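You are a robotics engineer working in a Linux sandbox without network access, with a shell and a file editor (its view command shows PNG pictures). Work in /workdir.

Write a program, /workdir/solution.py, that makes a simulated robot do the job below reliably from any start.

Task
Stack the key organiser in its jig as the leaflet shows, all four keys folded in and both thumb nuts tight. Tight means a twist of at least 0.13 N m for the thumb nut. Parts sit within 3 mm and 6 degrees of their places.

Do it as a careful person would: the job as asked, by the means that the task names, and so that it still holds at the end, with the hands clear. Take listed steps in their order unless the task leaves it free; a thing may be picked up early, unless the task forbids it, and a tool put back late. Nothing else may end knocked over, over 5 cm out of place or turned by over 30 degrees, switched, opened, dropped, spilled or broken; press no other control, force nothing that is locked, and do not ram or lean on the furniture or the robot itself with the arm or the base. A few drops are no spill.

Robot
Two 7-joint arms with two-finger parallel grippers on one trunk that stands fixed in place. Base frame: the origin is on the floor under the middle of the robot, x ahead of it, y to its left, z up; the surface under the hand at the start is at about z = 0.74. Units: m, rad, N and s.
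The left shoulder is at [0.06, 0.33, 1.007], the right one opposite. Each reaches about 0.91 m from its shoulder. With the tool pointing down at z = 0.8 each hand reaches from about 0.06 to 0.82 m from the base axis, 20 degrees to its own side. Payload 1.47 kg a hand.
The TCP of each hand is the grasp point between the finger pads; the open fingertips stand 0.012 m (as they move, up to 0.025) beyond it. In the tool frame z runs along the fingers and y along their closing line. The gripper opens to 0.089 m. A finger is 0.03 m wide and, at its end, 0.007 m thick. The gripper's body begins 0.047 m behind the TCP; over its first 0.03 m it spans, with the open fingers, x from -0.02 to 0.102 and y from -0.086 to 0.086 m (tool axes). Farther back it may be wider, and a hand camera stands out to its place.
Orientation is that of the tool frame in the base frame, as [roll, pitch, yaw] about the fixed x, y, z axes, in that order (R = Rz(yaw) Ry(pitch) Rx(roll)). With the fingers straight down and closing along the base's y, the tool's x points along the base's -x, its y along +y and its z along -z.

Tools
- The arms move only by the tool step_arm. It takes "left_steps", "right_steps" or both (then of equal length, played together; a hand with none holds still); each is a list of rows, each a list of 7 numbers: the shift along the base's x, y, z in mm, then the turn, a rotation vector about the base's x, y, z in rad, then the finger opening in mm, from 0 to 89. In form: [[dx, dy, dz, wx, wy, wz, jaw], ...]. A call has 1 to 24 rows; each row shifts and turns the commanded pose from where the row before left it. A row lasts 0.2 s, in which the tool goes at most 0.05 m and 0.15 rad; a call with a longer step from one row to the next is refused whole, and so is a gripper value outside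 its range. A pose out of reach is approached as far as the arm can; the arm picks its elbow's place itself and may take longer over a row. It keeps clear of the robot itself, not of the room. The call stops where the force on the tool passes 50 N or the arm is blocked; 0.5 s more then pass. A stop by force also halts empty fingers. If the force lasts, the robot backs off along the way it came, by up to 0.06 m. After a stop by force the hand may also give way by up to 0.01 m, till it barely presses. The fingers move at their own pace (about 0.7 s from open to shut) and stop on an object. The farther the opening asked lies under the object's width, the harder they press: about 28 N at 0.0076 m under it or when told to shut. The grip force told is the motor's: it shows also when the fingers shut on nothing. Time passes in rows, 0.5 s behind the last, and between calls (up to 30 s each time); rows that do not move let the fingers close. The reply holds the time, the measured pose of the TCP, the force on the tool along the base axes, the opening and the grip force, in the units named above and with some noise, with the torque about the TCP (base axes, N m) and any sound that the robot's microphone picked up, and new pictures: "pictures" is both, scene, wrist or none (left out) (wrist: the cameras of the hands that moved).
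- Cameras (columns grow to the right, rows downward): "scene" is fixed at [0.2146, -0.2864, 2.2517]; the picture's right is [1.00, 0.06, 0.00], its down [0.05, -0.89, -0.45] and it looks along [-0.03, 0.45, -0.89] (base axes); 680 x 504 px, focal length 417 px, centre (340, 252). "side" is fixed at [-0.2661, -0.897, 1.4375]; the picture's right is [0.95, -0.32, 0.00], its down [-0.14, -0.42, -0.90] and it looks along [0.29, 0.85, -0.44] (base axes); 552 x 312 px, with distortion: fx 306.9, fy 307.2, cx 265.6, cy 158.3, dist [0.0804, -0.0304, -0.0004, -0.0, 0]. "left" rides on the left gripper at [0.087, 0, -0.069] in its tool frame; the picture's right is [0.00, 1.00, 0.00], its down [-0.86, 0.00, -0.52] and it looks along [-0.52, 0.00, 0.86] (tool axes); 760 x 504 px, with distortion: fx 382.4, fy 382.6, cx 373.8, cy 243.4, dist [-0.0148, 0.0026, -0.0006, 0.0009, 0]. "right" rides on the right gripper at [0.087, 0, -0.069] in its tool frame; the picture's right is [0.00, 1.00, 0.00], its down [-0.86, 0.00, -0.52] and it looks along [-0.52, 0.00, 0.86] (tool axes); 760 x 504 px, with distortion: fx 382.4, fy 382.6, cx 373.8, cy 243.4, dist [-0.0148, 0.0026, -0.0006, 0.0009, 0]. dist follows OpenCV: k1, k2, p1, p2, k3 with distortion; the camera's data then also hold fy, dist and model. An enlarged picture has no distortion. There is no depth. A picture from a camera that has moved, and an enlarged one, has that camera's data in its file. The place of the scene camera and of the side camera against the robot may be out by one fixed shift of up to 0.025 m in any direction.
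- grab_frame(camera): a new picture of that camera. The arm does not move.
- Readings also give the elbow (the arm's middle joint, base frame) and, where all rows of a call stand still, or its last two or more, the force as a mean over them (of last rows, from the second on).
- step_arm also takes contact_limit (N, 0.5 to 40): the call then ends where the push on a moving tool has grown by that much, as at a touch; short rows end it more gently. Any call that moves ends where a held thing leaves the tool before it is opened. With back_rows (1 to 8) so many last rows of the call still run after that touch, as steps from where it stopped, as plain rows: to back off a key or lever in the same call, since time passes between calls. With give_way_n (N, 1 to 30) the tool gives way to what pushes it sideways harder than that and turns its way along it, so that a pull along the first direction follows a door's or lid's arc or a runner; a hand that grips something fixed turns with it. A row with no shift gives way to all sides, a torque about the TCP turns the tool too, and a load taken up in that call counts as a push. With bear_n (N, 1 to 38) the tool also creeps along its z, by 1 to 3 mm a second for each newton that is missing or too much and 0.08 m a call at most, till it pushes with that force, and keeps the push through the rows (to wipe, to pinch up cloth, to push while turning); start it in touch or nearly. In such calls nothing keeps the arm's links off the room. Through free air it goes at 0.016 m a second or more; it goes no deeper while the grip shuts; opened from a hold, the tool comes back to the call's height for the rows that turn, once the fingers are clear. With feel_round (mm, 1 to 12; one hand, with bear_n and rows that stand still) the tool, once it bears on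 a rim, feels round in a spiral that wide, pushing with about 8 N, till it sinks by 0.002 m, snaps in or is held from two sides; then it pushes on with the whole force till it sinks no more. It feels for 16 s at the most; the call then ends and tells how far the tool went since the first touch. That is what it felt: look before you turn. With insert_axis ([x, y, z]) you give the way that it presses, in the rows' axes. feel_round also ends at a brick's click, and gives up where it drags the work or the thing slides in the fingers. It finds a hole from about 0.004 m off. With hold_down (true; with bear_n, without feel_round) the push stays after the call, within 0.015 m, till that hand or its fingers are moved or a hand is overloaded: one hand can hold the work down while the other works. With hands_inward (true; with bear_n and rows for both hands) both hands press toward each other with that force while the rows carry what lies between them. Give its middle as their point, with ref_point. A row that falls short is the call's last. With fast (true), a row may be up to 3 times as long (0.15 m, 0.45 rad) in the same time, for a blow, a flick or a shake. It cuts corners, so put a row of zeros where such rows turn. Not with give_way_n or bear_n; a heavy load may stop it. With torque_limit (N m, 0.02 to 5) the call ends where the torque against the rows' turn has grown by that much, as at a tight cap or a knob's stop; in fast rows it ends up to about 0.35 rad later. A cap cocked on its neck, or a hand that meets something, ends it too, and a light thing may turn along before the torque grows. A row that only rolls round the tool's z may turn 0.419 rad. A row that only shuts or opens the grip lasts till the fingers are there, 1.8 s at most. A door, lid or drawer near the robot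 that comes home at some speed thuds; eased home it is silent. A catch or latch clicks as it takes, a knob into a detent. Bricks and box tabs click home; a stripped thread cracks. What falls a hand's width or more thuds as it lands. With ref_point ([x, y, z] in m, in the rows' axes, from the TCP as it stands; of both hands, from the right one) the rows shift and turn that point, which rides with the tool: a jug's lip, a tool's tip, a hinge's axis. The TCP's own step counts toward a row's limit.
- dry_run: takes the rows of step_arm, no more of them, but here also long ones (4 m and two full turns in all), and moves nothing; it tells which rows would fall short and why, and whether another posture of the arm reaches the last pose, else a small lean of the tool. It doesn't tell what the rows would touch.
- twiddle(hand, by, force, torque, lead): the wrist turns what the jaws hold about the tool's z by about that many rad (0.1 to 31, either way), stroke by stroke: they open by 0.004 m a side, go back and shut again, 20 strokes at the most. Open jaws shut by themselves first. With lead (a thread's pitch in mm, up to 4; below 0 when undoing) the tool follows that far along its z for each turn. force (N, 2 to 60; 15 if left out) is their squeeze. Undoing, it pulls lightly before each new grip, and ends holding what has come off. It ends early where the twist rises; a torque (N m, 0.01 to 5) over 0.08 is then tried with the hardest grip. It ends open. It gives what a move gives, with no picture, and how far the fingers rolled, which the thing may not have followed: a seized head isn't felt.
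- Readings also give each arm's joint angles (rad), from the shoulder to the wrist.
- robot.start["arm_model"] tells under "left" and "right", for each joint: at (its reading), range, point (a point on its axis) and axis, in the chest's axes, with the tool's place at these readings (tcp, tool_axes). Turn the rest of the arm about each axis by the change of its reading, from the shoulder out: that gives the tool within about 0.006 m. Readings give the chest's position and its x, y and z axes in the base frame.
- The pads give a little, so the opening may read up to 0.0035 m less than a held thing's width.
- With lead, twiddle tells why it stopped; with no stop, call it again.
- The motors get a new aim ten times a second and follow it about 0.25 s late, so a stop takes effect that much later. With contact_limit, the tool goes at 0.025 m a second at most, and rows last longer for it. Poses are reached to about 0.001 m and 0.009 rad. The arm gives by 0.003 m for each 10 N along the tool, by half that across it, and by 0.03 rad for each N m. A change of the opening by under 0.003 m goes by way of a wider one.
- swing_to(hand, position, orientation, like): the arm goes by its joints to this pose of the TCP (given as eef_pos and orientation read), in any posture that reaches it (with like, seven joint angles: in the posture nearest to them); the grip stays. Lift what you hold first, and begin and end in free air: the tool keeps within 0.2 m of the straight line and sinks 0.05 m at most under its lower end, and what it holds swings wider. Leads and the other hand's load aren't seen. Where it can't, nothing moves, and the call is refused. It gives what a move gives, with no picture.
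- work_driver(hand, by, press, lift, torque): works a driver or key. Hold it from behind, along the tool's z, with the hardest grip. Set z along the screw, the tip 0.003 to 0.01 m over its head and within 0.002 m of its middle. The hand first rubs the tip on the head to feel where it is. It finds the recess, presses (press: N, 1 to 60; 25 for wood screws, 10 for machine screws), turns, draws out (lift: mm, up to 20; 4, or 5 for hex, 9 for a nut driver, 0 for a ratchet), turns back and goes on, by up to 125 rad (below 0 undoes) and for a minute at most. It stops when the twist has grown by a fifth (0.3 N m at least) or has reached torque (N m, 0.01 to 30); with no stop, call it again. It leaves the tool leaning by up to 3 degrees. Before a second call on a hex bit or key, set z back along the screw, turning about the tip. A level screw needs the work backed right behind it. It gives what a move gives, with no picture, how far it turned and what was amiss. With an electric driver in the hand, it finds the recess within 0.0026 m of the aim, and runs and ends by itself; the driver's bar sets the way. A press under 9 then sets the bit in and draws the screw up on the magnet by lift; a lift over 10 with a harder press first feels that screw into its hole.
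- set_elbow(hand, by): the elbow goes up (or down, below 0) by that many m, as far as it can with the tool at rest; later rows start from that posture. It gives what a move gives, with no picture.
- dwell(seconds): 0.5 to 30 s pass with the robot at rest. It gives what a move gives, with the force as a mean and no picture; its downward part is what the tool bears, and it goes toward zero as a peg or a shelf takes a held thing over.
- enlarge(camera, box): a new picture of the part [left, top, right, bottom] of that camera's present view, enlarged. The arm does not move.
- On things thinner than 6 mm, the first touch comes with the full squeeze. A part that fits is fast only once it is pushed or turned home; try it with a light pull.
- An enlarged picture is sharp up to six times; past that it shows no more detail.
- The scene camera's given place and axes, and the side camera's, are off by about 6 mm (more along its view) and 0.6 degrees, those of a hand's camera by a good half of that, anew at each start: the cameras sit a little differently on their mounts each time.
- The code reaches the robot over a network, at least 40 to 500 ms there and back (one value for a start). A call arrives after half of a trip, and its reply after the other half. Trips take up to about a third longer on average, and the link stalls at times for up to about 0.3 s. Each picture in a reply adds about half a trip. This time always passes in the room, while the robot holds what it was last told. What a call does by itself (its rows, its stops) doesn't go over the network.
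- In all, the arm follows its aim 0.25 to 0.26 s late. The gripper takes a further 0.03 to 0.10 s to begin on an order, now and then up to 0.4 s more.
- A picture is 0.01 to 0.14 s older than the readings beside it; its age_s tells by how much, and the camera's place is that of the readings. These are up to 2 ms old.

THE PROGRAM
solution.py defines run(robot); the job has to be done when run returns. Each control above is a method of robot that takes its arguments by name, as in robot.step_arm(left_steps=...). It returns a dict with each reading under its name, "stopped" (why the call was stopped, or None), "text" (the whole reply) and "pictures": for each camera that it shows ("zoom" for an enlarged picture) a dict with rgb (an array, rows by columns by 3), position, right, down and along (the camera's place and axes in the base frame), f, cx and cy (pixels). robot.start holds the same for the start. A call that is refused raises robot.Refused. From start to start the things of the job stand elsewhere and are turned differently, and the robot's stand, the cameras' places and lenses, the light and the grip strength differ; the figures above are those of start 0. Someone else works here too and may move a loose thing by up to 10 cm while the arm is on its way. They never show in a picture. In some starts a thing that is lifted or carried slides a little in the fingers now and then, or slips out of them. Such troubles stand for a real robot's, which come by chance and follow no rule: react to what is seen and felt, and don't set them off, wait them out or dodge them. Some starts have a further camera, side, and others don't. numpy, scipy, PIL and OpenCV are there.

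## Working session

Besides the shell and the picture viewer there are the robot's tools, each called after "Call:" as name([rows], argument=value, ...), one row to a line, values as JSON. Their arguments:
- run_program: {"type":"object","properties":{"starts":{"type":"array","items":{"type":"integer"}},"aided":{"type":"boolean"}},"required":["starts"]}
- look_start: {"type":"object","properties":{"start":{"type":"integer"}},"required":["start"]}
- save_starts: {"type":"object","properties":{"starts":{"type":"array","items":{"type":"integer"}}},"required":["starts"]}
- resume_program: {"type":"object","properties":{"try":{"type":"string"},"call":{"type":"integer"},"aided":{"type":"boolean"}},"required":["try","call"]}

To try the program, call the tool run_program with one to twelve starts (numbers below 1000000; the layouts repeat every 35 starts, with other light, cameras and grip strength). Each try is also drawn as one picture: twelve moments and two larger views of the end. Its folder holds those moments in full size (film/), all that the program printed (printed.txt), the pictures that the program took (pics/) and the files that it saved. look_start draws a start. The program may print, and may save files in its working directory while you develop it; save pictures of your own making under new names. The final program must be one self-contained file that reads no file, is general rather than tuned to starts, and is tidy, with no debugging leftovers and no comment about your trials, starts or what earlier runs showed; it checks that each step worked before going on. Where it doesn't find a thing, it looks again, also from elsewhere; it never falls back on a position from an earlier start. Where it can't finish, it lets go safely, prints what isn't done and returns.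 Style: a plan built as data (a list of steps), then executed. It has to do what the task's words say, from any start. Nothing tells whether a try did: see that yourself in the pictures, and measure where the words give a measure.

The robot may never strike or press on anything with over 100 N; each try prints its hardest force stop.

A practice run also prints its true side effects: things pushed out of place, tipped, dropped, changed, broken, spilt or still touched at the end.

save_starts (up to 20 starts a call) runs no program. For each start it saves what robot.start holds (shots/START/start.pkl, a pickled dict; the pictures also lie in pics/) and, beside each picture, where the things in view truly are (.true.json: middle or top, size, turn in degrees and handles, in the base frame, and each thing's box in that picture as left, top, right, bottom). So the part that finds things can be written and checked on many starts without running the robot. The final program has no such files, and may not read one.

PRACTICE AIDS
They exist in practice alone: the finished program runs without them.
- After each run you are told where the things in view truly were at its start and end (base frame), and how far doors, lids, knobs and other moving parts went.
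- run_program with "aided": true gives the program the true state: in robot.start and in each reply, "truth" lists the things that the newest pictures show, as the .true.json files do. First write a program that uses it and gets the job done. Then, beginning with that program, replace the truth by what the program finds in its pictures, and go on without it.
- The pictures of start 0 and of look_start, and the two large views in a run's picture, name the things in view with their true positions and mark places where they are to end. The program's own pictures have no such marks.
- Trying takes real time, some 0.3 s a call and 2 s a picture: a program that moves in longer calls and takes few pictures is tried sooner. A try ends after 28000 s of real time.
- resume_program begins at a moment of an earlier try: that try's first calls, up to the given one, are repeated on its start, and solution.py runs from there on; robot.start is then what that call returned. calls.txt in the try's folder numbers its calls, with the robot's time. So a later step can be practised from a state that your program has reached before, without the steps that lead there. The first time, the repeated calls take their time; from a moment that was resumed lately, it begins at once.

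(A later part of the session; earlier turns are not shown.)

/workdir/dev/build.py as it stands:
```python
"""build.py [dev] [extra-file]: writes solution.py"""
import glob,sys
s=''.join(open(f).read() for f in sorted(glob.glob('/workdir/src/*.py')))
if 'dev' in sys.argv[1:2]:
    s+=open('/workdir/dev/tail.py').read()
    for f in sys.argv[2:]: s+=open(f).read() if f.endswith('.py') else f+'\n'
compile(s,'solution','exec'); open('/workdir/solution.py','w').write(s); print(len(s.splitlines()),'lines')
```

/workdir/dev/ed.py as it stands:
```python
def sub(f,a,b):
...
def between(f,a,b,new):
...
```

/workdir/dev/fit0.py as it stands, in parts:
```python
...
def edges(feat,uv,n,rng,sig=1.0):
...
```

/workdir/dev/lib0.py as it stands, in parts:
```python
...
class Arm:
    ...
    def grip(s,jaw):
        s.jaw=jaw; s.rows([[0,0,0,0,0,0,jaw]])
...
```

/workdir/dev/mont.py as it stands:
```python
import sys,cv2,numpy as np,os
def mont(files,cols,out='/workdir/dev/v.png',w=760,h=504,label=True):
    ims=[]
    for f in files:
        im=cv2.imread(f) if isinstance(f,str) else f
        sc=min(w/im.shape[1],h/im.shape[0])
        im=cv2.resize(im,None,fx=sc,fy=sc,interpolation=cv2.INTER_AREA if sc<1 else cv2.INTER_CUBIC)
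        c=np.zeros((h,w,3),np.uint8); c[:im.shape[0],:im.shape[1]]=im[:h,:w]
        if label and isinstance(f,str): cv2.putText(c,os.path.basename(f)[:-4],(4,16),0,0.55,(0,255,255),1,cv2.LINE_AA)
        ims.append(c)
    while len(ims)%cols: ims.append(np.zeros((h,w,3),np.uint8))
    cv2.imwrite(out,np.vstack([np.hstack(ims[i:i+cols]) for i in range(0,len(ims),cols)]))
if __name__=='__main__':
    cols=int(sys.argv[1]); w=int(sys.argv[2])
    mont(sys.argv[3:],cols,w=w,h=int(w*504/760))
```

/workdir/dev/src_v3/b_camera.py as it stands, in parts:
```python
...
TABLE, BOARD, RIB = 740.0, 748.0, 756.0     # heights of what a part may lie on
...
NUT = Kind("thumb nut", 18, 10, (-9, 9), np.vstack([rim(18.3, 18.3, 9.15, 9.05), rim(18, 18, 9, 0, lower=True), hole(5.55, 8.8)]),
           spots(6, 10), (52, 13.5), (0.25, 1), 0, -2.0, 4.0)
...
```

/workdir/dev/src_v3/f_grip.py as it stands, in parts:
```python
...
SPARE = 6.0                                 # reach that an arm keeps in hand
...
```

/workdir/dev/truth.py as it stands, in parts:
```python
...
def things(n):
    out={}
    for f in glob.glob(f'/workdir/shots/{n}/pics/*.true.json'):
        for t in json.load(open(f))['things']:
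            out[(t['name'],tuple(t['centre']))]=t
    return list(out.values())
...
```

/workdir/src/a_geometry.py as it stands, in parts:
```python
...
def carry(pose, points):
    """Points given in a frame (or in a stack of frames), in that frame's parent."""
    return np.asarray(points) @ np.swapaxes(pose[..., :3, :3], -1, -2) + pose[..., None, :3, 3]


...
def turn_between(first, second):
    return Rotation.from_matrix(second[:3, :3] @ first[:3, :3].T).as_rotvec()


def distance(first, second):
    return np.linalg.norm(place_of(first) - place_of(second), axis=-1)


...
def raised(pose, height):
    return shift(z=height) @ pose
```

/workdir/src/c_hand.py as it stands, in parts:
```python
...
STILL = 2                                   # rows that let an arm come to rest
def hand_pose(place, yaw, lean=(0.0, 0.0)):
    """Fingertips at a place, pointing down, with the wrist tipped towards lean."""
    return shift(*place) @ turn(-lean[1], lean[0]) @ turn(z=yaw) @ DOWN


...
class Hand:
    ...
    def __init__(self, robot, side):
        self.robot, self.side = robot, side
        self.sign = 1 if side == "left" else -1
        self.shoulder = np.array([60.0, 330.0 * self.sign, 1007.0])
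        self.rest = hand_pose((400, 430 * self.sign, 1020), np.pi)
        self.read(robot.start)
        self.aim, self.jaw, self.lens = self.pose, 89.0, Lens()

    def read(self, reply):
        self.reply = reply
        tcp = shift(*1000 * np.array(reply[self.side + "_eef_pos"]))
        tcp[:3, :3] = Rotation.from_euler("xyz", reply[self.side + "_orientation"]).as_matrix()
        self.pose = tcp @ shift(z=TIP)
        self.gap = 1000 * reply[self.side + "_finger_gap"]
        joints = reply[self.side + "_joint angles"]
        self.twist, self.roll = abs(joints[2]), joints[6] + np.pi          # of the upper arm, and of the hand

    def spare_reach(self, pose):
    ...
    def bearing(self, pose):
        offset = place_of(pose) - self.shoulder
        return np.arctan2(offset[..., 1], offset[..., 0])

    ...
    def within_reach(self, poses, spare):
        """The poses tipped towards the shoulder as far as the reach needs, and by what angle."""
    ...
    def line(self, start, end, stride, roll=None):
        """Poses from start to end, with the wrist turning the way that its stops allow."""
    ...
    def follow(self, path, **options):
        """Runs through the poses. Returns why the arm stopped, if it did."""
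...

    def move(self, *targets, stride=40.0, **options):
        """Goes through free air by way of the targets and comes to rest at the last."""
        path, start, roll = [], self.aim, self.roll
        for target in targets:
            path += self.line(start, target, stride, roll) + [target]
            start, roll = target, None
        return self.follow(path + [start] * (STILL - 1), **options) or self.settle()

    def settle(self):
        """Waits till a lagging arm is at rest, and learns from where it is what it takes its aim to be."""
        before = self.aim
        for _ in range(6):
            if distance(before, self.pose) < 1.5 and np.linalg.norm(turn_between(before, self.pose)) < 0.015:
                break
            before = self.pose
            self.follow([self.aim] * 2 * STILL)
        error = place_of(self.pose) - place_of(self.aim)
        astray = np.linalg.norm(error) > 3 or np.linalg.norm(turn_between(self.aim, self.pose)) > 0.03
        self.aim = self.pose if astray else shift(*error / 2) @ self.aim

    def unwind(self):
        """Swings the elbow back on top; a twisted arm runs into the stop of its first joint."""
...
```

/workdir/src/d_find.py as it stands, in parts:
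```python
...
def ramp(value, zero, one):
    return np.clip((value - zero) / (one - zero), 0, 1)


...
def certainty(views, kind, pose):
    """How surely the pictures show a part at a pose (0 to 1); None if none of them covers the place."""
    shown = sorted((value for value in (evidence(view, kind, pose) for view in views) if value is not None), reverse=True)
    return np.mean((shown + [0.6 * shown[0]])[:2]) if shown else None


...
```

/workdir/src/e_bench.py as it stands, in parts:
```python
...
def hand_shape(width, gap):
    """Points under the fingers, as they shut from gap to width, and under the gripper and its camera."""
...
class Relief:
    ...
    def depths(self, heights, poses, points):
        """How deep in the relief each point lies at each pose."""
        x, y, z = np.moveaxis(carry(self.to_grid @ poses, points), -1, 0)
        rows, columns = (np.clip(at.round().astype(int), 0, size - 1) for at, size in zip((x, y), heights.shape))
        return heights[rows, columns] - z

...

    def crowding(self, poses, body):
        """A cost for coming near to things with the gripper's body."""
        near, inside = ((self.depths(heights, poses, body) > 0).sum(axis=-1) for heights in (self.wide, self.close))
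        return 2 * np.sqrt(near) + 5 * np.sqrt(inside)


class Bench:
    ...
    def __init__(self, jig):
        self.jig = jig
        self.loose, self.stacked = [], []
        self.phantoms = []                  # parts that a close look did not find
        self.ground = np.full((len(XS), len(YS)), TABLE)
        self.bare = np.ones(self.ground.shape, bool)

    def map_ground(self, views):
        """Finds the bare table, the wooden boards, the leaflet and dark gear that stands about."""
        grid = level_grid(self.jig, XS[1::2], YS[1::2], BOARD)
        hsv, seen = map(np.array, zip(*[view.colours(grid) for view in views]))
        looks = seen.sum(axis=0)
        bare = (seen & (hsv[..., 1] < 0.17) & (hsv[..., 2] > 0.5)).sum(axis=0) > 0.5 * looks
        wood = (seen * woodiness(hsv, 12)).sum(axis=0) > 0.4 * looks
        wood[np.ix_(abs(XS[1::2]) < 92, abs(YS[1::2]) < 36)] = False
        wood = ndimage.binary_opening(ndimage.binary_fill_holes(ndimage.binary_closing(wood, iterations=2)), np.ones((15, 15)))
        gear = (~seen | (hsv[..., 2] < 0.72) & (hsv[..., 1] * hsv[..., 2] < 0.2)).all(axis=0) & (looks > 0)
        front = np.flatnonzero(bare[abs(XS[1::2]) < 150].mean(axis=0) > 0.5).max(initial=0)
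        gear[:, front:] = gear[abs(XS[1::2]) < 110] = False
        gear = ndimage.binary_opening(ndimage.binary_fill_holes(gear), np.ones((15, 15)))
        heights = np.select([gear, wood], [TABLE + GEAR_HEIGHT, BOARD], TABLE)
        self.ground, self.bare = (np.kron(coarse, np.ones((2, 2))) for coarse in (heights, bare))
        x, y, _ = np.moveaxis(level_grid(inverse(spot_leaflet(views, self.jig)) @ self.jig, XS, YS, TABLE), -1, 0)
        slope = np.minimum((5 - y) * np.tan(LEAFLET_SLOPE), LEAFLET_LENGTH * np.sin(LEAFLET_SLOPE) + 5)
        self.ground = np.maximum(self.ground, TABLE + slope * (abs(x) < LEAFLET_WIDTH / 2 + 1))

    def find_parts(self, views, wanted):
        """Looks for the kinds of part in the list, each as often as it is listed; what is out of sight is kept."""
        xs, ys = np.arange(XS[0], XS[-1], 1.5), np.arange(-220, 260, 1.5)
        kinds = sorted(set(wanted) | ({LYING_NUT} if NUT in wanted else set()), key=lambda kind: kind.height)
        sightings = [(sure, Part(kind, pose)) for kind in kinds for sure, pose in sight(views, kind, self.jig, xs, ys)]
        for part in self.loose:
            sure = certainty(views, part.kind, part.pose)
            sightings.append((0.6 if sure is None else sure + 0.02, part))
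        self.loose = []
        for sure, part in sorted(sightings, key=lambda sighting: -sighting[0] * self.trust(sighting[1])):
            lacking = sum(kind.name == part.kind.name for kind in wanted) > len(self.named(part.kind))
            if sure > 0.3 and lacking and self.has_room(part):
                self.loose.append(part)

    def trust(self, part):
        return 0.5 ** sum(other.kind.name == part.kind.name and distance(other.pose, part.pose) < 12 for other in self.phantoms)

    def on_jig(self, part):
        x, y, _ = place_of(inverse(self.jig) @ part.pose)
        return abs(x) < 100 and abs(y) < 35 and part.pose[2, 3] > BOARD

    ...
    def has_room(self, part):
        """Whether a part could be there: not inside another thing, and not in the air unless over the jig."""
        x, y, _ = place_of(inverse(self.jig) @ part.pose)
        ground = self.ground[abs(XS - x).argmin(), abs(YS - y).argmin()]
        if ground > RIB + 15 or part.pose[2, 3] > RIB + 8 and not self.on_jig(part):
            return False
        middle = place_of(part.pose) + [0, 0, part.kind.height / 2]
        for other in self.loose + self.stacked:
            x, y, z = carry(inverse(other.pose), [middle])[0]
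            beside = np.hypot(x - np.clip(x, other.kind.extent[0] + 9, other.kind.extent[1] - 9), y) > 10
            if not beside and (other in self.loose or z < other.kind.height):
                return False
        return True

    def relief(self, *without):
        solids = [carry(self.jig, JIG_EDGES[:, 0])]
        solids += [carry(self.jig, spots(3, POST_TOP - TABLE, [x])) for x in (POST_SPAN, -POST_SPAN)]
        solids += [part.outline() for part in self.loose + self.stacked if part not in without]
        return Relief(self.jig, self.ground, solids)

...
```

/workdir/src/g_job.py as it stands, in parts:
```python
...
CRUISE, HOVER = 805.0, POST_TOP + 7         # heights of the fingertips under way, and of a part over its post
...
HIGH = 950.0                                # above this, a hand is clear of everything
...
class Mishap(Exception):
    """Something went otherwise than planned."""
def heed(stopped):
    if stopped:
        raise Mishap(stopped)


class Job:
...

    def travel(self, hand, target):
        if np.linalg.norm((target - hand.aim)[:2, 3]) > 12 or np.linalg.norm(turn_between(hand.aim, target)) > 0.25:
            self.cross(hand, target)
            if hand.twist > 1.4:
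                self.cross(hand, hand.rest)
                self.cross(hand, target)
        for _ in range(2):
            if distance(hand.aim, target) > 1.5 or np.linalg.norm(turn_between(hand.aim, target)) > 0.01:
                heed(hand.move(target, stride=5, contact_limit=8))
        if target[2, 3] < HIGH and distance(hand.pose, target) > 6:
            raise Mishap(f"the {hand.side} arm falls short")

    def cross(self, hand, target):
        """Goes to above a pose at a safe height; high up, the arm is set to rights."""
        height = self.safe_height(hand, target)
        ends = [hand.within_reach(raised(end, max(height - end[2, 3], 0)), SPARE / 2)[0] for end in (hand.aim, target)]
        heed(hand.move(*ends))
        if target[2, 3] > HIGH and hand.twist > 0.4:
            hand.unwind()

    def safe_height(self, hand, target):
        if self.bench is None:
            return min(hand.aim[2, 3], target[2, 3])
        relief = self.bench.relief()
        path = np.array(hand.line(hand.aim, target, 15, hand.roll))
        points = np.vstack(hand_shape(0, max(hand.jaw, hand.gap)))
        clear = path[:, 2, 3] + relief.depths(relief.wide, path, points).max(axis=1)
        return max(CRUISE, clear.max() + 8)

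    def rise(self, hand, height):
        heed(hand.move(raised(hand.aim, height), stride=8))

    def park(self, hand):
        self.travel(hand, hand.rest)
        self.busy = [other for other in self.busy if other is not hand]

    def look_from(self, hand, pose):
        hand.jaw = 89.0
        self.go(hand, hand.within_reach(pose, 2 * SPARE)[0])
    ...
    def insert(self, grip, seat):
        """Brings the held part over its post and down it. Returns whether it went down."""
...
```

```bash
cd /workdir; cp -r src dev/src_v4; cat dev/ed.py dev/rp.py dev/t_sur.py dev/t_ph.py dev/data.py; ls runs | tail -30; nproc
```

```text
def sub(f,a,b):
    f='/workdir/src/'+f.removesuffix('.py')+'.py'; s=open(f).read(); assert s.count(a)==1,(f,a,s.count(a)); open(f,'w').write(s.replace(a,b))
def between(f,a,b,new):
    f='/workdir/src/'+f.removesuffix('.py')+'.py'; s=open(f).read(); i=s.index(a); j=s.index(b,i) if b else len(s); open(f,'w').write(s[:i]+new+s[j:])
"replay helpers"
import pickle,glob,sys,time,os,numpy as np,cv2
sys.path.insert(0,'/workdir/dev')
from mont import mont
np.set_printoptions(suppress=True,linewidth=220,precision=1)
exec(compile(''.join(open(f).read() for f in sorted(glob.glob('/workdir/src/*.py'))),'src','exec'),globals())
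KIND={'red key':RED_KEY,'blue key':BLUE_KEY,'yellow key':YELLOW_KEY,'green key':GREEN_KEY,'white spacer':SPACER,'spacer':SPACER,'orange top bar':TOP_BAR,'top bar':TOP_BAR,'thumb nut':NUT,'lying':LYING_NUT}
ALL=[RED_KEY,BLUE_KEY,YELLOW_KEY,GREEN_KEY,SPACER,SPACER,TOP_BAR,NUT,NUT]
def views(run):
    d=f'/workdir/runs/{run}'; L=pickle.load(open(d+'/log.pkl','rb')); lens={}
    for l in L: lens[l['side']]=Lens(l['mount'],l['grey'])
    V=[]
    for l in L:
        v=View(dict(l['pic'],rgb=cv2.imread(d+'/'+l['file'])[...,::-1]),l['pose'],l['gap'],lens[l['side']]); v.l=l; v.gap=l['gap']; v.side=l['side']; v.tag=l['tag']; V.append(v)
    for side in lens:
        if lens[side].grey is None:
            W=[v for v in V if v.side==side and v.l['jig'] is not None]; J=L[-1]['jig']
            J=calibrate(W,J,0.3 if len(lens)>1 else 10); L[-1]['jig']=J; lens[side].grey=np.mean([table_grey(v,J) for v in W if v.pose[2,3]>900],axis=0)
    return V,L[-1]['jig']
def stations(V): return [v for v in V if v.tag=='look_from' and v.l['jig'] is not None and v.pose[2,3]>900][:4]
def tpose(t):
    k=KIND[t['name']]; c=np.array(t['centre'])*1000
    P=shift(*c)@turn(z=t['yaw']*DEG)@shift(-15.7 if k.symmetry==1 else 0,0,-k.height/2)
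    for z in (740,748,756,758.3,763.3,766.3,771.3):
        if abs(P[2,3]-z)<0.9: P[2,3]=z
    return P
def draw(v,edges,pose,im=None,col=(0,255,0),S=1):
    if im is None: im=cv2.resize(v.rgb.astype('u1')[...,::-1],None,fx=S,fy=S,interpolation=cv2.INTER_CUBIC)
    px,n,seen=v.trace(edges,pose)
    for p in px[seen]: cv2.circle(im,tuple(((p+.5)*S-.5).round().astype(int)),0,col,-1)
    return im
def hmap(H):
    im=cv2.applyColorMap(np.clip(np.sqrt(np.maximum(H-740,0))*16,0,255).astype('u1').T.copy(),cv2.COLORMAP_TURBO); return im
class FakeRobot:
    class Refused(Exception): pass
    start={s+k:v for s,y in(('left',.2),('right',-.2)) for k,v in {'_eef_pos':[.4,y,1.0],'_orientation':[3.14,0,0],'_finger_gap':.089,'_joint angles':[0]*7}.items()}
"t_sur.py run[:n,n] ... : replays surveys, lists misses and false finds"
from rp import *
def surveys(V):
    S=[v for v in V if v.tag=='look_from' and v.l['jig'] is not None and v.pose[2,3]>900]
    return [S[i:i+4] for i in range(0,len(S)-3,4)]
def truth_of(W,J):
    T=[]
    for v in W[::-1]:
        for t in v.l['truth'] or []:
            if t['name'] in KIND and not any(u['name']==t['name'] and np.linalg.norm(np.subtract(u['centre'],t['centre']))<0.003 for u in T): T.append(t)
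    return T
def stacked(t,J):
    x,y,z=place_of(inverse(J)@tpose(t)); return abs(x)<50 and abs(y)<4 and z>16
if __name__=='__main__':
  for a in sys.argv[1:]:
    run,_,ns=a.partition(':'); V,J=views(run); SS=surveys(V)
    for n in map(int,ns.split(',')) if ns else range(len(SS)):
        W=SS[n]; T=truth_of(W,J); b=Bench(J); t0=time.time()
        b.stacked=[Part(KIND[t['name']],tpose(t)) for t in T if stacked(t,J)]
        loose=[t for t in T if not stacked(t,J)]
        b.map_ground(W); b.find_parts(W,[KIND[t['name']] for t in loose]); out=[]; used=set()
        for t in loose:
            c=[p for p in b.loose if p.kind.name==KIND[t['name']].name and distance(p.pose@shift(z=p.kind.height/2),tpose(t)@shift(z=KIND[t['name']].height/2))<18]
            if not c: out.append(f"MISS {t['name']} {place_of(tpose(t)).round()} tilt{t['tilt']}"); continue
            p=c[0]; used.add(p); d=place_of(p.pose)-place_of(tpose(t))
            if np.linalg.norm(d)>2.5 or (p.kind is LYING_NUT)!=(t['tilt']>45): out.append(f"off {'LY' if p.kind is LYING_NUT else t['name']} {d.round()} tilt{t['tilt']}")
        out+=[f"FALSE {'LY' if p.kind is LYING_NUT else p.kind.name} {place_of(p.pose).round()}" for p in b.loose if p not in used]
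        print(run,n,f'{time.time()-t0:.0f}s',' '.join('%d'%(100*(certainty(W,p.kind,p.pose) or 0)) for p in b.loose),*out,sep=' | ',flush=True)
"t_ph.py run:n,n kinds: best candidates with features, real or false"
from t_sur import *
xs, ys = np.arange(XS[0], XS[-1], 1.5), np.arange(-220, 260, 1.5)
for a in sys.argv[2:]:
    run,_,ns=a.partition(':'); V,J=views(run); SS=surveys(V)
    for n in map(int,ns.split(',')) if ns else range(len(SS)):
        W=SS[n]; T=truth_of(W,J); b=Bench(J); b.map_ground(W)
        for name in sys.argv[1].split(','):
            k=KIND[name]; C=sorted(sight(W,k,J,xs,ys),key=lambda c:-c[0]); kept=[]
            for s,p in C:
                if s<0.3 or any(distance(p,q)<10 for q in kept): continue
                kept.append(p); mid=place_of(p@shift(z=k.height/2))
                t=[t for t in T if KIND[t['name']].name==k.name and np.linalg.norm(mid-1000*np.array(t['centre']))<10]
                print(run[-3:],n,name[:6],'%.2f'%s,place_of(p).round().astype(int),'s%.0f'%(slant(p)/DEG),('REAL%d'%t[0]['tilt'] if t else 'false'),'' if b.has_room(Part(k,p)) else 'noroom',[None if (e:=evidence(v,k,p)) is None else round(e,2) for v in W],flush=True)
import pickle,glob,json,numpy as np,sys
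sys.path.insert(0,'/workdir/dev')
np.set_printoptions(suppress=True,linewidth=220,precision=2)
def load(*names):
    ns={}
    exec(compile(''.join(open(f'/workdir/src/{n}.py').read() for n in names),'src','exec'),ns)
    return ns
def old_views(ns,run):
    out={}; lens={'left':ns['Lens'](),'right':ns['Lens']()}
    for l in pickle.load(open(f'/workdir/runs/{run}/log.pkl','rb')):
        if 'pose' in l: P=l['pose']
        else:
            P=np.eye(4); P[:3,:3]=l['R']; P[:3,3]=l['p']*1000+l['R'][:,2]*24.7; l['gap']*=1000
        v=ns['View'](l['pic'],P,l['gap'],lens[l['side']]); v.truth=l['truth']; v.tag=l['tag']; v.side=l['side']; v.run=run
        out[len(out)]=v
    return list(out.values())
014_start0
015_start0
016_start43
016_start48
016_start61
016_start66
017_start47
017_start70
017_start75
017_start78
018_start0
019_start105
019_start110
019_start113
019_start96
020_start110
021_start110
022_start101
022_start111
022_start113
022_start96
023_start113
024_start117
024_start118
024_start119
024_start121
024_start127
024_start133
024_start136
024_start148
2
```

```bash
cd /workdir; cat runs/024_start118*/printed.txt | head -90; ls runs/024_start118*
```

```text
  8 unwind r twist 0.01 err 0.2
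  18 unwind l twist 0.24 err 0.1
  52 unwind r twist 0.30 err 0.2
  71 find_parts [680.   64.9 740. ] h90 s0 | spa[ 680 -110  756] spa[ 680 -170  756] thu[ 798 -203  740] thu[518  -7 740] top[ 736 -140  756] blu[729 237 756] yel[594 264 756] gre[684 246 756] red[639 255 756]
  123 pick l red key c0.3 direct slant0 held[ 0.7  0.  -0.6] gap21.9 roll266 tw0.2
  128 see_held [ 0.7  0.  -0.6] h180 s0
  134 insert True [-0.3  0.3  0.9] F[0.5, 0.2, 1.8]
  137 on_post [-0.4  0.4  0. ] h-0 s0
  152 pick l blue key c0.3 direct slant0 held[ 0.8  0.  -1.4] gap22.2 roll266 tw0.2
  161 see_held [ 0.8  0.  -1.4] h-180 s0
  167 insert True [ 0.8 -0.3  1.6] F[0.4, 0.2, 0.2]
  172 on_post [ 0.8 -0.4  0. ] h-0 s0
  202 pick r spacer c1.3 direct slant9 held[ 0.4  0.  -1.5] gap19.9 roll113 tw0.0
  210 see_held [ 0.3  0.  -1.5] h180 s9
  217 home_in [0.6 0.7]
  220 insert True [ 0.5 -0.5  4.3] F[-0.5, -0.3, -0.1]
  224 on_post [ 0.4 -0.4  0. ] h-0 s0
  244 pick r spacer c0.5 direct slant4 held[ 0.2  0.  -1.1] gap19.6 roll289 tw0.6
  255 see_held [ 0.2  0.  -1.1] h-180 s4
  266 insert True [0.4 0.1 2.3] F[0.3, -0.7, 0.2]
  270 on_post [0. 0. 0.] h-0 s0
  swung red key -0.1 agree 0.62
  swung blue key -0.6 agree 0.77
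  284 unwind r twist 0.01 err 0.2
  301 pick l yellow key c0.3 direct slant0 held[-1.4  0.  -0.6] gap22.2 roll266 tw0.2
  307 see_held [-1.5  0.  -0.6] h-180 s0
  314 feel 7.4
  314 insert True [ 0.   0.1 -0.3] F[0.3, -0.7, 1.1]
  318 on_post [0.4 0.  0. ] h-0 s0
  333 pick l green key c0.3 direct slant0 held[ 0.4  0.  -1.3] gap21.9 roll267 tw0.2
  342 see_held [ 0.4  0.  -1.3] h180 s0
  347 insert True [ 0.  -0.2 -0.2] F[-0.4, 0.8, 0.3]
  351 on_post [0.4 0.  0. ] h-0 s0
  swung yellow key -0.1 agree 0.66
  swung green key -0.3 agree 0.74
  361 unwind l twist 0.01 err 0.3
  384 pick r top bar c1.1 direct slant6 held[-0.3  0.  -1.8] gap21.9 roll106 tw0.2
  390 see_held [-0.2  0.  -1.8] h0 s6
  400 jog -0.3
  400 insert True [ 0.2 -0.1 -0.3] F[0.0, -0.2, 0.6]
  406 on_post [ 0.8 -0.4  0. ] h-0 s0
  431 pick l thumb nut c0.0 direct slant0 held[-0.   0.   1.7] gap17.4 roll176 tw0.4
While trying to run a nut down the left post: stopped in row 8 (left hand): the held thing left the tool; the commanded pose is now the measured one.
  447 unwind l twist 0.10 err 0.1
  454 unwind l twist 0.01 err 0.2
  460 unwind r twist 0.36 err 0.3
  466 unwind r twist 0.09 err 0.3
  467 find_parts [680.   64.9 740. ] h90 s0 | LY[ 711 -261  763] LY[ 712 -242  748]
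While trying to run a nut down the left post: no thumb nut is seen where a hand can take it.
  483 unwind r twist 0.01 err 0.2
  505 unwind r twist 0.00 err 0.2
  511 find_parts [680.   64.9 740. ] h90 s0 | thu[ 798 -204  740] LY[ 783 -401  740]
  546 approach c10.8 [ 797.9 -203.5  740. ] h90 s0
  554 pick r thumb nut c10.8 direct slant19 held[2.4 0.  4.7] gap16.8 roll70 tw0.1
  561 see_held [2.4 0.  4.8] h-180 s18
  567 YAW yel88
  567 insert True [0.2 0.3 4.8] F[0.0, 0.1, 0.1]
  571 on_post [-0.   0.4  5. ] h-0 s0
  590 straddle l [ 0.1 -0.1  3.2] s0.2
  624 twiddle 7.994  s0.4
  626 straddle l [0.4 0.1 4.4] s0.1
  660 twiddle 7.994  s0.5
  664 straddle l [-0.6  0.3  3.3] s0.2
  692 twiddle 7.994  s0.5
  698 straddle l [-0.3  0.3  4.4] s0.1
  732 twiddle 7.994  s0.4
  737 straddle l [-0.4 -0.2  3.5] s0.2
  769 twiddle 5.131 the twist at the wrist rose to the torque asked for s0.2
  773 on_post [-0.   0.5  0. ] h-0 s0
  773 screw True torque 0.06
While trying to run a nut down the right post: the thumb nut is not where it was seen.
  821 unwind r twist 0.30 err 0.3
  826 unwind r twist 0.40 err 0.3
  826 find_parts [680.   64.9 740. ] h90 s0 | thu[ 790 -390  740]
While trying to run a nut down the right post: the thumb nut is not where it was seen.
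  866 unwind r twist 0.01 err 0.3
  885 unwind r twist 0.41 err 0.3
  890 unwind r twist 0.08 err 0.2
  890 find_parts [680.   64.9 740. ] h90 s0 | LY[ 780 -378  760]
While trying to run a nut down the right post: the thumb nut is not where it was seen.
  945 find_parts [680.   64.9 740. ] h90 s0 | LY[ 636 -306  740]
While trying to run a nut down the right post: stopped in row 17 (right hand): the force on the tool changed by as much as was asked; the commanded pose now lies on the row's line, as far along as the tool got.
  980 unwind r twist 0.01 err 0.1
  999 unwind r twist 0.29 err 0.2
  1005 find_parts [680.   64.9 740. ] h90 s0 | LY[ 567 -319  762]
While trying to run a nut down the right post: no thumb nut is seen where a hand can take it.
  1024 unwind r twist 0.01 err 0.1
  1043 unwind r twist 0.40 err 0.4
  1049 unwind r twist 0.09 err 0.0
  1050 find_parts [680.   64.9 740. ] h90 s0 | LY[681 112 778]
calls.txt
film
film.png
log.pkl
pics
printed.txt
s00_look_from.png
s01_look_from.png
s02_look_from.png
s03_look_from.png
s04_look_from.png
s05_look_from.png
s06_look_from.png
s07_look_from.png
s08_look_from.png
s09_approach.png
s10_approach.png
s11_see_held.png
s12_on_post.png
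s13_approach.png
s14_approach.png
s15_see_held.png
s16_on_post.png
s17_approach.png
s18_approach.png
s19_see_held.png
s20_on_post.png
s21_approach.png
s22_approach.png
s23_see_held.png
s24_on_post.png
s25_look_from.png
s26_approach.png
s27_approach.png
s28_see_held.png
s29_on_post.png
s30_approach.png
s31_approach.png
s32_see_held.png
s33_on_post.png
s34_look_from.png
s35_approach.png
s36_approach.png
s37_see_held.png
s38_on_post.png
s39_approach.png
s40_approach.png
s41_look_from.png
s42_look_from.png
s43_look_from.png
s44_look_from.png
s45_look_from.png
s46_look_from.png
s47_look_from.png
s48_look_from.png
s49_approach.png
s50_approach.png
s51_see_held.png
s52_on_post.png
s53_on_post.png
s54_approach.png
s55_look_from.png
s56_look_from.png
s57_look_from.png
s58_look_from.png
s59_approach.png
s60_look_from.png
s61_look_from.png
s62_look_from.png
s63_look_from.png
s64_approach.png
s65_look_from.png
s66_look_from.png
s67_look_from.png
s68_look_from.png
s69_look_from.png
s70_look_from.png
s71_look_from.png
s72_look_from.png
s73_look_from.png
s74_look_from.png
s75_look_from.png
s76_look_from.png
s77_approach.png
s78_approach.png
s79_look_from.png
s80_look_from.png
s81_look_from.png
s82_look_from.png
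s83_approach.png
s84_approach.png
s85_look_from.png
s86_look_from.png
s87_look_from.png
s88_look_from.png
solution.py
```

```bash
cd /workdir; cat > /tmp/e1.py <<'EOF'
import sys; sys.path.insert(0,'/workdir/dev')
from ed import *
# ---- hands
sub('c_hand','hand_pose((400, 430 * self.sign, 1020), np.pi)','hand_pose((480, 560 * self.sign, 990), np.pi)')
sub('c_hand','''        self.twist, self.roll = abs(joints[2]), joints[6] + np.pi          # of the upper arm, and of the hand
''','''        self.twist = abs(joints[0] + self.sign * self.bearing(self.pose))   # how far the shoulder faces away from the hand
        self.roll = joints[6] + np.pi
''')
between('c_hand','    def move(self','    def settle','''    def move(self, *targets, stride=40.0, **options):
        """Goes through free air by way of the targets, pausing at one that comes twice, and comes to rest."""
        path, start, roll = [], self.aim, self.roll
        for target in targets:
            path += self.line(start, target, stride, roll)
            start, roll = target, None
        return self.follow(path + [start] * STILL, **options) or self.settle()

''')
# ---- job
between('g_job','    def travel(self','    def rise(self','''    def travel(self, hand, target):
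        if np.linalg.norm((target - hand.aim)[:2, 3]) > 12 or np.linalg.norm(turn_between(hand.aim, target)) > 0.25:
            if self.grip is not None:
                self.bring(hand, target)
            else:
                self.cross(hand, target)
                if hand.twist > 1.7:
                    self.cross(hand, hand.rest)
                    self.cross(hand, target)
        for _ in range(2):
            if distance(hand.aim, target) > 1.5 or np.linalg.norm(turn_between(hand.aim, target)) > 0.01:
                heed(hand.move(target, stride=5, contact_limit=8))
        if target[2, 3] < HIGH and distance(hand.pose, target) > 6:
            raise Mishap(f"the {hand.side} arm falls short")

    def cross(self, hand, target):
        """Takes an empty hand to above a pose at a safe height; high up, the arm is set to rights."""
        height = min(hand.aim[2, 3], target[2, 3])
        if self.bench is not None:
            path = np.array(hand.line(hand.aim, target, 15, hand.roll))
            height = max(CRUISE, self.bench.relief().headroom(path, np.vstack(hand_shape(0, max(hand.jaw, hand.gap)))).max() + 8)
        start, end = (hand.within_reach(raised(end, max(height - end[2, 3], 0)), SPARE / 2)[0] for end in (hand.aim, target))
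        heed(hand.move(start, start, end))
        if target[2, 3] > HIGH and hand.twist > 0.4:
            hand.unwind()

    def bring(self, hand, target):
        """Carries a small part to above a pose as one does by hand: slowly, and no higher than the way needs."""
        part = self.grip.part
        path = np.array([hand.aim] + hand.line(hand.aim, target, 15, hand.roll))
        shape = np.vstack([*hand_shape(0, hand.gap), carry(self.grip.held, part.kind.edges[::4, 0])])
        needed = ndimage.maximum_filter1d(np.maximum(self.bench.relief(part).headroom(path, shape), RIB + 9), 5)
        needed[[0, -1]] = np.maximum(needed, path[:, 2, 3])[[0, -1]]
        path[:, 2, 3] = np.minimum(np.maximum.accumulate(needed), np.maximum.accumulate(needed[::-1])[::-1])
        path = hand.within_reach(path, SPARE / 2)[0]
        heed(hand.move(path[0], *path, stride=20))

''')
sub('e_bench','''    def crowding(self''','''    def headroom(self, poses, shape):
        """The height at which each pose is well clear of things."""
        return poses[:, 2, 3] + self.depths(self.wide, poses, shape).max(axis=-1)

    def crowding(self''')
# ---- survey
sub('e_bench','''        self.bare = np.ones(self.ground.shape, bool)
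''','''        self.bare = np.ones(self.ground.shape, bool)
        self.light = False                  # where something else than dark gear has been seen
''')
sub('e_bench','''        gear = (~seen | (hsv[..., 2] < 0.72) & (hsv[..., 1] * hsv[..., 2] < 0.2)).all(axis=0) & (looks > 0)
''','''        self.light |= (seen & ((hsv[..., 2] > 0.72) | (hsv[..., 1] * hsv[..., 2] > 0.2))).any(axis=0)
        gear = ~self.light & (looks > 0)
''')
sub('d_find','''    return np.mean((shown + [0.6 * shown[0]])[:2]) if shown else None
''','''    if not shown:
        return None
    alone = 0.6 * shown[0]                  # counts for a second picture where there is none, or one plain sight is enough
    return (shown[0] + max((shown + [alone])[1], alone * ramp(shown[0], 0.6, 0.8))) / 2
''')
sub('e_bench','''            if not beside and (other in self.loose or z < other.kind.height):''','''            if not beside and (other in self.loose or other.kind is NUT or z < other.kind.height):''')
sub('e_bench','''            if sure > 0.3 and lacking''','''            if sure > 0.36 and lacking''')
between('e_bench','    def trust(self','    def on_jig','''    def trust(self, part):
        """Less for a sighting that is far from the jig, or where a close look has found nothing."""
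        letdowns = sum(other.kind.name == part.kind.name and distance(other.pose, part.pose) < 12 for other in self.phantoms)
        return 0.5 ** letdowns * (1 - 0.25 * ramp(distance(part.pose, self.jig), 280, 420))

''')
EOF
python3 /tmp/e1.py && python3 dev/build.py dev && cd dev && (timeout 570 python3 t_sur.py 024_start118:0,1,2 024_start133 024_start127 024_start148 > /tmp/s1.txt 2>&1 & timeout 570 python3 t_sur.py 024_start136 024_start117 024_start121 024_start119 022_start111 022_start101:0,1 022_start96 > /tmp/s2.txt 2>&1; wait; cat /tmp/s1.txt /tmp/s2.txt)
```

```text
1500 lines
024_start118 | 0 | 31s | 87 86 79 79 80 76 76 69 66
024_start118 | 1 | 10s | 51 | MISS thumb nut [ 798. -204.  740.] tilt0 | MISS thumb nut [201. -56.   3.] tilt90 | FALSE LY [ 711. -261.  763.]
024_start118 | 2 | 17s | 83 50 | MISS thumb nut [201. -56.   3.] tilt90 | FALSE LY [ 783. -401.  740.]
024_start133 | 0 | 33s | 86 85 85 79 76 71 70 67 62
024_start133 | 1 | 5s | 60
024_start127 | 0 | 28s | 85 85 84 82 76 74 71 71 69
024_start127 | 1 | 7s | 83
024_start148 | 0 | 30s | 88 85 82 79 78 77 74 73 72
024_start136 | 0 | 37s | 86 86 84 82 80 76 75 71 70
024_start117 | 0 | 33s | 85 84 82 80 79 78 77 71 70
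024_start121 | 0 | 35s | 87 85 84 83 79 79 78 72 69
024_start119 | 0 | 36s | 88 87 84 76 80 75 72 71 70
022_start111 | 0 | 35s | 88 86 86 77 73 73 70 60 60 | off thumb nut [ 2.  1. -3.] tilt90
022_start111 | 1 | 22s | 85 78 59 | off LY [ 1.  0. -3.] tilt90
022_start111 | 2 | 18s | 86
022_start111 | 3 | 14s | 86
022_start101 | 0 | 33s | 87 87 83 81 76 76 74 69 67
022_start101 | 1 | 5s | 82
022_start96 | 0 | 36s | 85 83 78 77 75 74 73 72 72
022_start96 | 1 | 13s | 77 50 | MISS thumb nut [ 880. -191.  740.] tilt0 | FALSE LY [ 762. -329.  748.]
```

```bash
cd /workdir/dev; timeout 570 python3 t_ph.py "thumb nut,lying" 022_start96:0,1 024_start118:1; grep -n "find_parts\|While" ../runs/022_start96/printed.txt
```

```text
t96 0 thumb  0.77 [ 879 -191  740] s0 REAL0  [None, 0.15, 0.79, 0.76]
t96 0 thumb  0.75 [ 597 -189  748] s0 REAL0  [None, 0.72, 0.2, 0.78]
t96 0 thumb  0.45 [860 234 785] s0 false noroom [0.47, 0.43, None, None]
t96 0 thumb  0.42 [893 -35 740] s0 false noroom [0.21, 0.1, 0.34, 0.5]
t96 0 thumb  0.42 [599 209 756] s0 false  [0.37, None, 0.47, None]
t96 0 thumb  0.39 [867 -66 785] s0 false noroom [0.16, 0.24, 0.48, 0.3]
t96 0 thumb  0.38 [ 773 -297  740] s0 false noroom [None, None, 0.46, 0.3]
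t96 0 thumb  0.34 [ 858 -342  748] s0 false noroom [None, None, 0.32, 0.35]
t96 0 thumb  0.33 [ 698 -368  740] s0 false noroom [None, None, 0.34, 0.33]
t96 0 thumb  0.32 [ 868 -144  784] s0 false noroom [None, 0.26, 0.38, 0.2]
t96 0 thumb  0.31 [905  60 740] s0 false noroom [0.0, 0.56, 0.06, 0.0]
t96 0 thumb  0.31 [884 -50 768] s0 false noroom [0.0, 0.52, 0.0, 0.1]
t96 0 thumb  0.31 [ 839 -440  740] s0 false  [None, None, None, 0.39]
t96 0 thumb  0.31 [861 188 756] s0 false noroom [0.35, 0.27, 0.12, None]
t96 0 lying 0.52 [640 188 740] s0 false  [0.43, 0.56, 0.49, None]
t96 0 lying 0.50 [593 190 740] s0 false  [0.45, 0.54, 0.46, None]
t96 0 lying 0.46 [602 216 740] s0 false  [0.43, None, 0.49, None]
t96 0 lying 0.45 [853 210 777] s0 false noroom [0.39, 0.42, 0.49, None]
t96 0 lying 0.45 [ 876 -191  740] s0 REAL0  [None, 0.26, 0.41, 0.49]
t96 0 lying 0.44 [ 598 -186  748] s0 REAL0  [None, 0.41, 0.47, 0.23]
t96 0 lying 0.43 [854 185 765] s0 false noroom [0.37, 0.46, 0.41, None]
t96 0 lying 0.42 [689 187 748] s0 false  [0.4, 0.44, 0.4, None]
t96 0 lying 0.41 [ 765 -292  748] s0 false noroom [None, None, 0.44, 0.38]
t96 0 lying 0.41 [874 -43 784] s0 false noroom [0.28, 0.48, 0.34, 0.05]
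t96 0 lying 0.39 [734 181 748] s0 false  [0.4, 0.39, 0.37, None]
t96 0 lying 0.39 [872 238 748] s0 false noroom [0.39, 0.29, 0.39, None]
t96 0 lying 0.37 [890 -13 748] s0 false noroom [0.15, 0.0, 0.0, 0.59]
t96 0 lying 0.36 [877  -3 756] s0 false noroom [0.26, 0.25, 0.36, 0.36]
t96 0 lying 0.35 [ 633 -370  770] s0 false noroom [None, None, 0.33, 0.37]
t96 0 lying 0.34 [901  61 740] s0 false noroom [0.0, 0.58, 0.1, 0.0]
t96 0 lying 0.34 [877  21 763] s0 false noroom [0.0, 0.07, 0.33, 0.35]
t96 0 lying 0.34 [ 834 -443  740] s0 false  [None, None, None, 0.42]
t96 0 lying 0.33 [ 702 -369  740] s0 false noroom [None, None, 0.33, 0.34]
t96 0 lying 0.33 [870   6 770] s0 false noroom [0.23, 0.32, 0.34, 0.26]
t96 0 lying 0.33 [ 833 -292  740] s0 false noroom [None, None, 0.32, 0.33]
t96 0 lying 0.32 [892 -35 740] s0 false noroom [0.03, 0.0, 0.29, 0.36]
t96 0 lying 0.32 [871  27 774] s0 false noroom [0.0, 0.0, 0.21, 0.44]
t96 0 lying 0.31 [868 -66 784] s0 false noroom [0.24, 0.25, 0.36, 0.21]
t96 1 thumb  0.77 [ 597 -189  748] s0 REAL0  [None, 0.69, 0.0, 0.86]
t96 1 thumb  0.36 [ 770 -299  740] s0 false noroom [None, None, 0.37, 0.34]
t96 1 thumb  0.34 [ 652 -357  748] s0 false noroom [None, None, 0.4, 0.27]
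t96 1 thumb  0.33 [ 817 -418  780] s0 false noroom [None, None, None, 0.41]
t96 1 thumb  0.32 [ 635 -383  748] s0 false noroom [None, None, None, 0.4]
t96 1 lying 0.52 [ 765 -360  740] s0 false noroom [None, None, 0.53, 0.52]
t96 1 lying 0.51 [ 765 -334  740] s0 false noroom [None, None, 0.53, 0.49]
t96 1 lying 0.49 [ 765 -315  740] s0 false noroom [None, None, 0.52, 0.47]
t96 1 lying 0.48 [ 762 -307  748] s0 false  [None, None, 0.49, 0.47]
t96 1 lying 0.46 [ 765 -327  749] s12 false noroom [None, None, 0.49, 0.5]
t96 1 lying 0.43 [ 768 -290  748] s0 false noroom [None, None, 0.35, 0.5]
t96 1 lying 0.39 [ 835 -290  740] s0 false noroom [None, None, 0.27, 0.52]
t96 1 lying 0.39 [ 804 -290  740] s0 false noroom [None, None, 0.28, 0.5]
t96 1 lying 0.38 [ 824 -290  740] s0 false noroom [None, None, 0.26, 0.5]
t96 1 lying 0.37 [ 765 -296  740] s0 false noroom [None, None, 0.39, 0.36]
t96 1 lying 0.34 [ 634 -376  740] s0 false noroom [None, None, None, 0.43]
t96 1 lying 0.34 [ 597 -187  740] s0 REAL0  [None, 0.39, 0.17, 0.28]
t96 1 lying 0.32 [750 333 784] s0 false noroom [0.43, 0.21, None, None]
t96 1 lying 0.31 [ 648 -360  740] s0 false noroom [None, None, 0.31, 0.31]
t96 1 lying 0.30 [ 815 -433  768] s0 false noroom [None, None, None, 0.38]
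118 1 thumb  0.77 [ 798 -203  740] s0 REAL0 noroom [None, None, 0.77, 0.78]
118 1 thumb  0.32 [ 586 -332  740] s0 false noroom [None, None, 0.33, 0.32]
118 1 lying 0.51 [ 716 -304  740] s0 false noroom [None, None, 0.55, 0.47]
118 1 lying 0.50 [ 716 -284  740] s0 false noroom [None, None, 0.52, 0.47]
118 1 lying 0.49 [ 713 -255  748] s0 false noroom [None, None, 0.51, 0.48]
118 1 lying 0.48 [ 711 -261  763] s15 false  [None, None, 0.5, 0.52]
118 1 lying 0.47 [ 794 -200  740] s0 REAL0 noroom [None, None, 0.47, 0.47]
118 1 lying 0.35 [ 712 -242  748] s0 false  [None, None, 0.38, 0.33]
118 1 lying 0.33 [ 792 -240  740] s0 false noroom [None, None, 0.16, 0.5]
1:  73 find_parts [729.9  15.  740. ] h90 s0 | spa[ 677 -163  756] spa[ 676 -223  756] blu[735 206 756] thu[ 879 -191  740] yel[597 214 756] thu[ 597 -189  748] top[ 732 -194  756] red[644 211 756] gre[689 208 756]
39:While trying to run a nut down the left post: the fingers met something over the thumb nut.
40:  491 find_parts [729.9  15.  740. ] h90 s0 | thu[ 597 -189  748] thu[ 879 -191  740]
```

```bash
cd /workdir; python3 dev/build.py dev
```

```text
1500 lines
```

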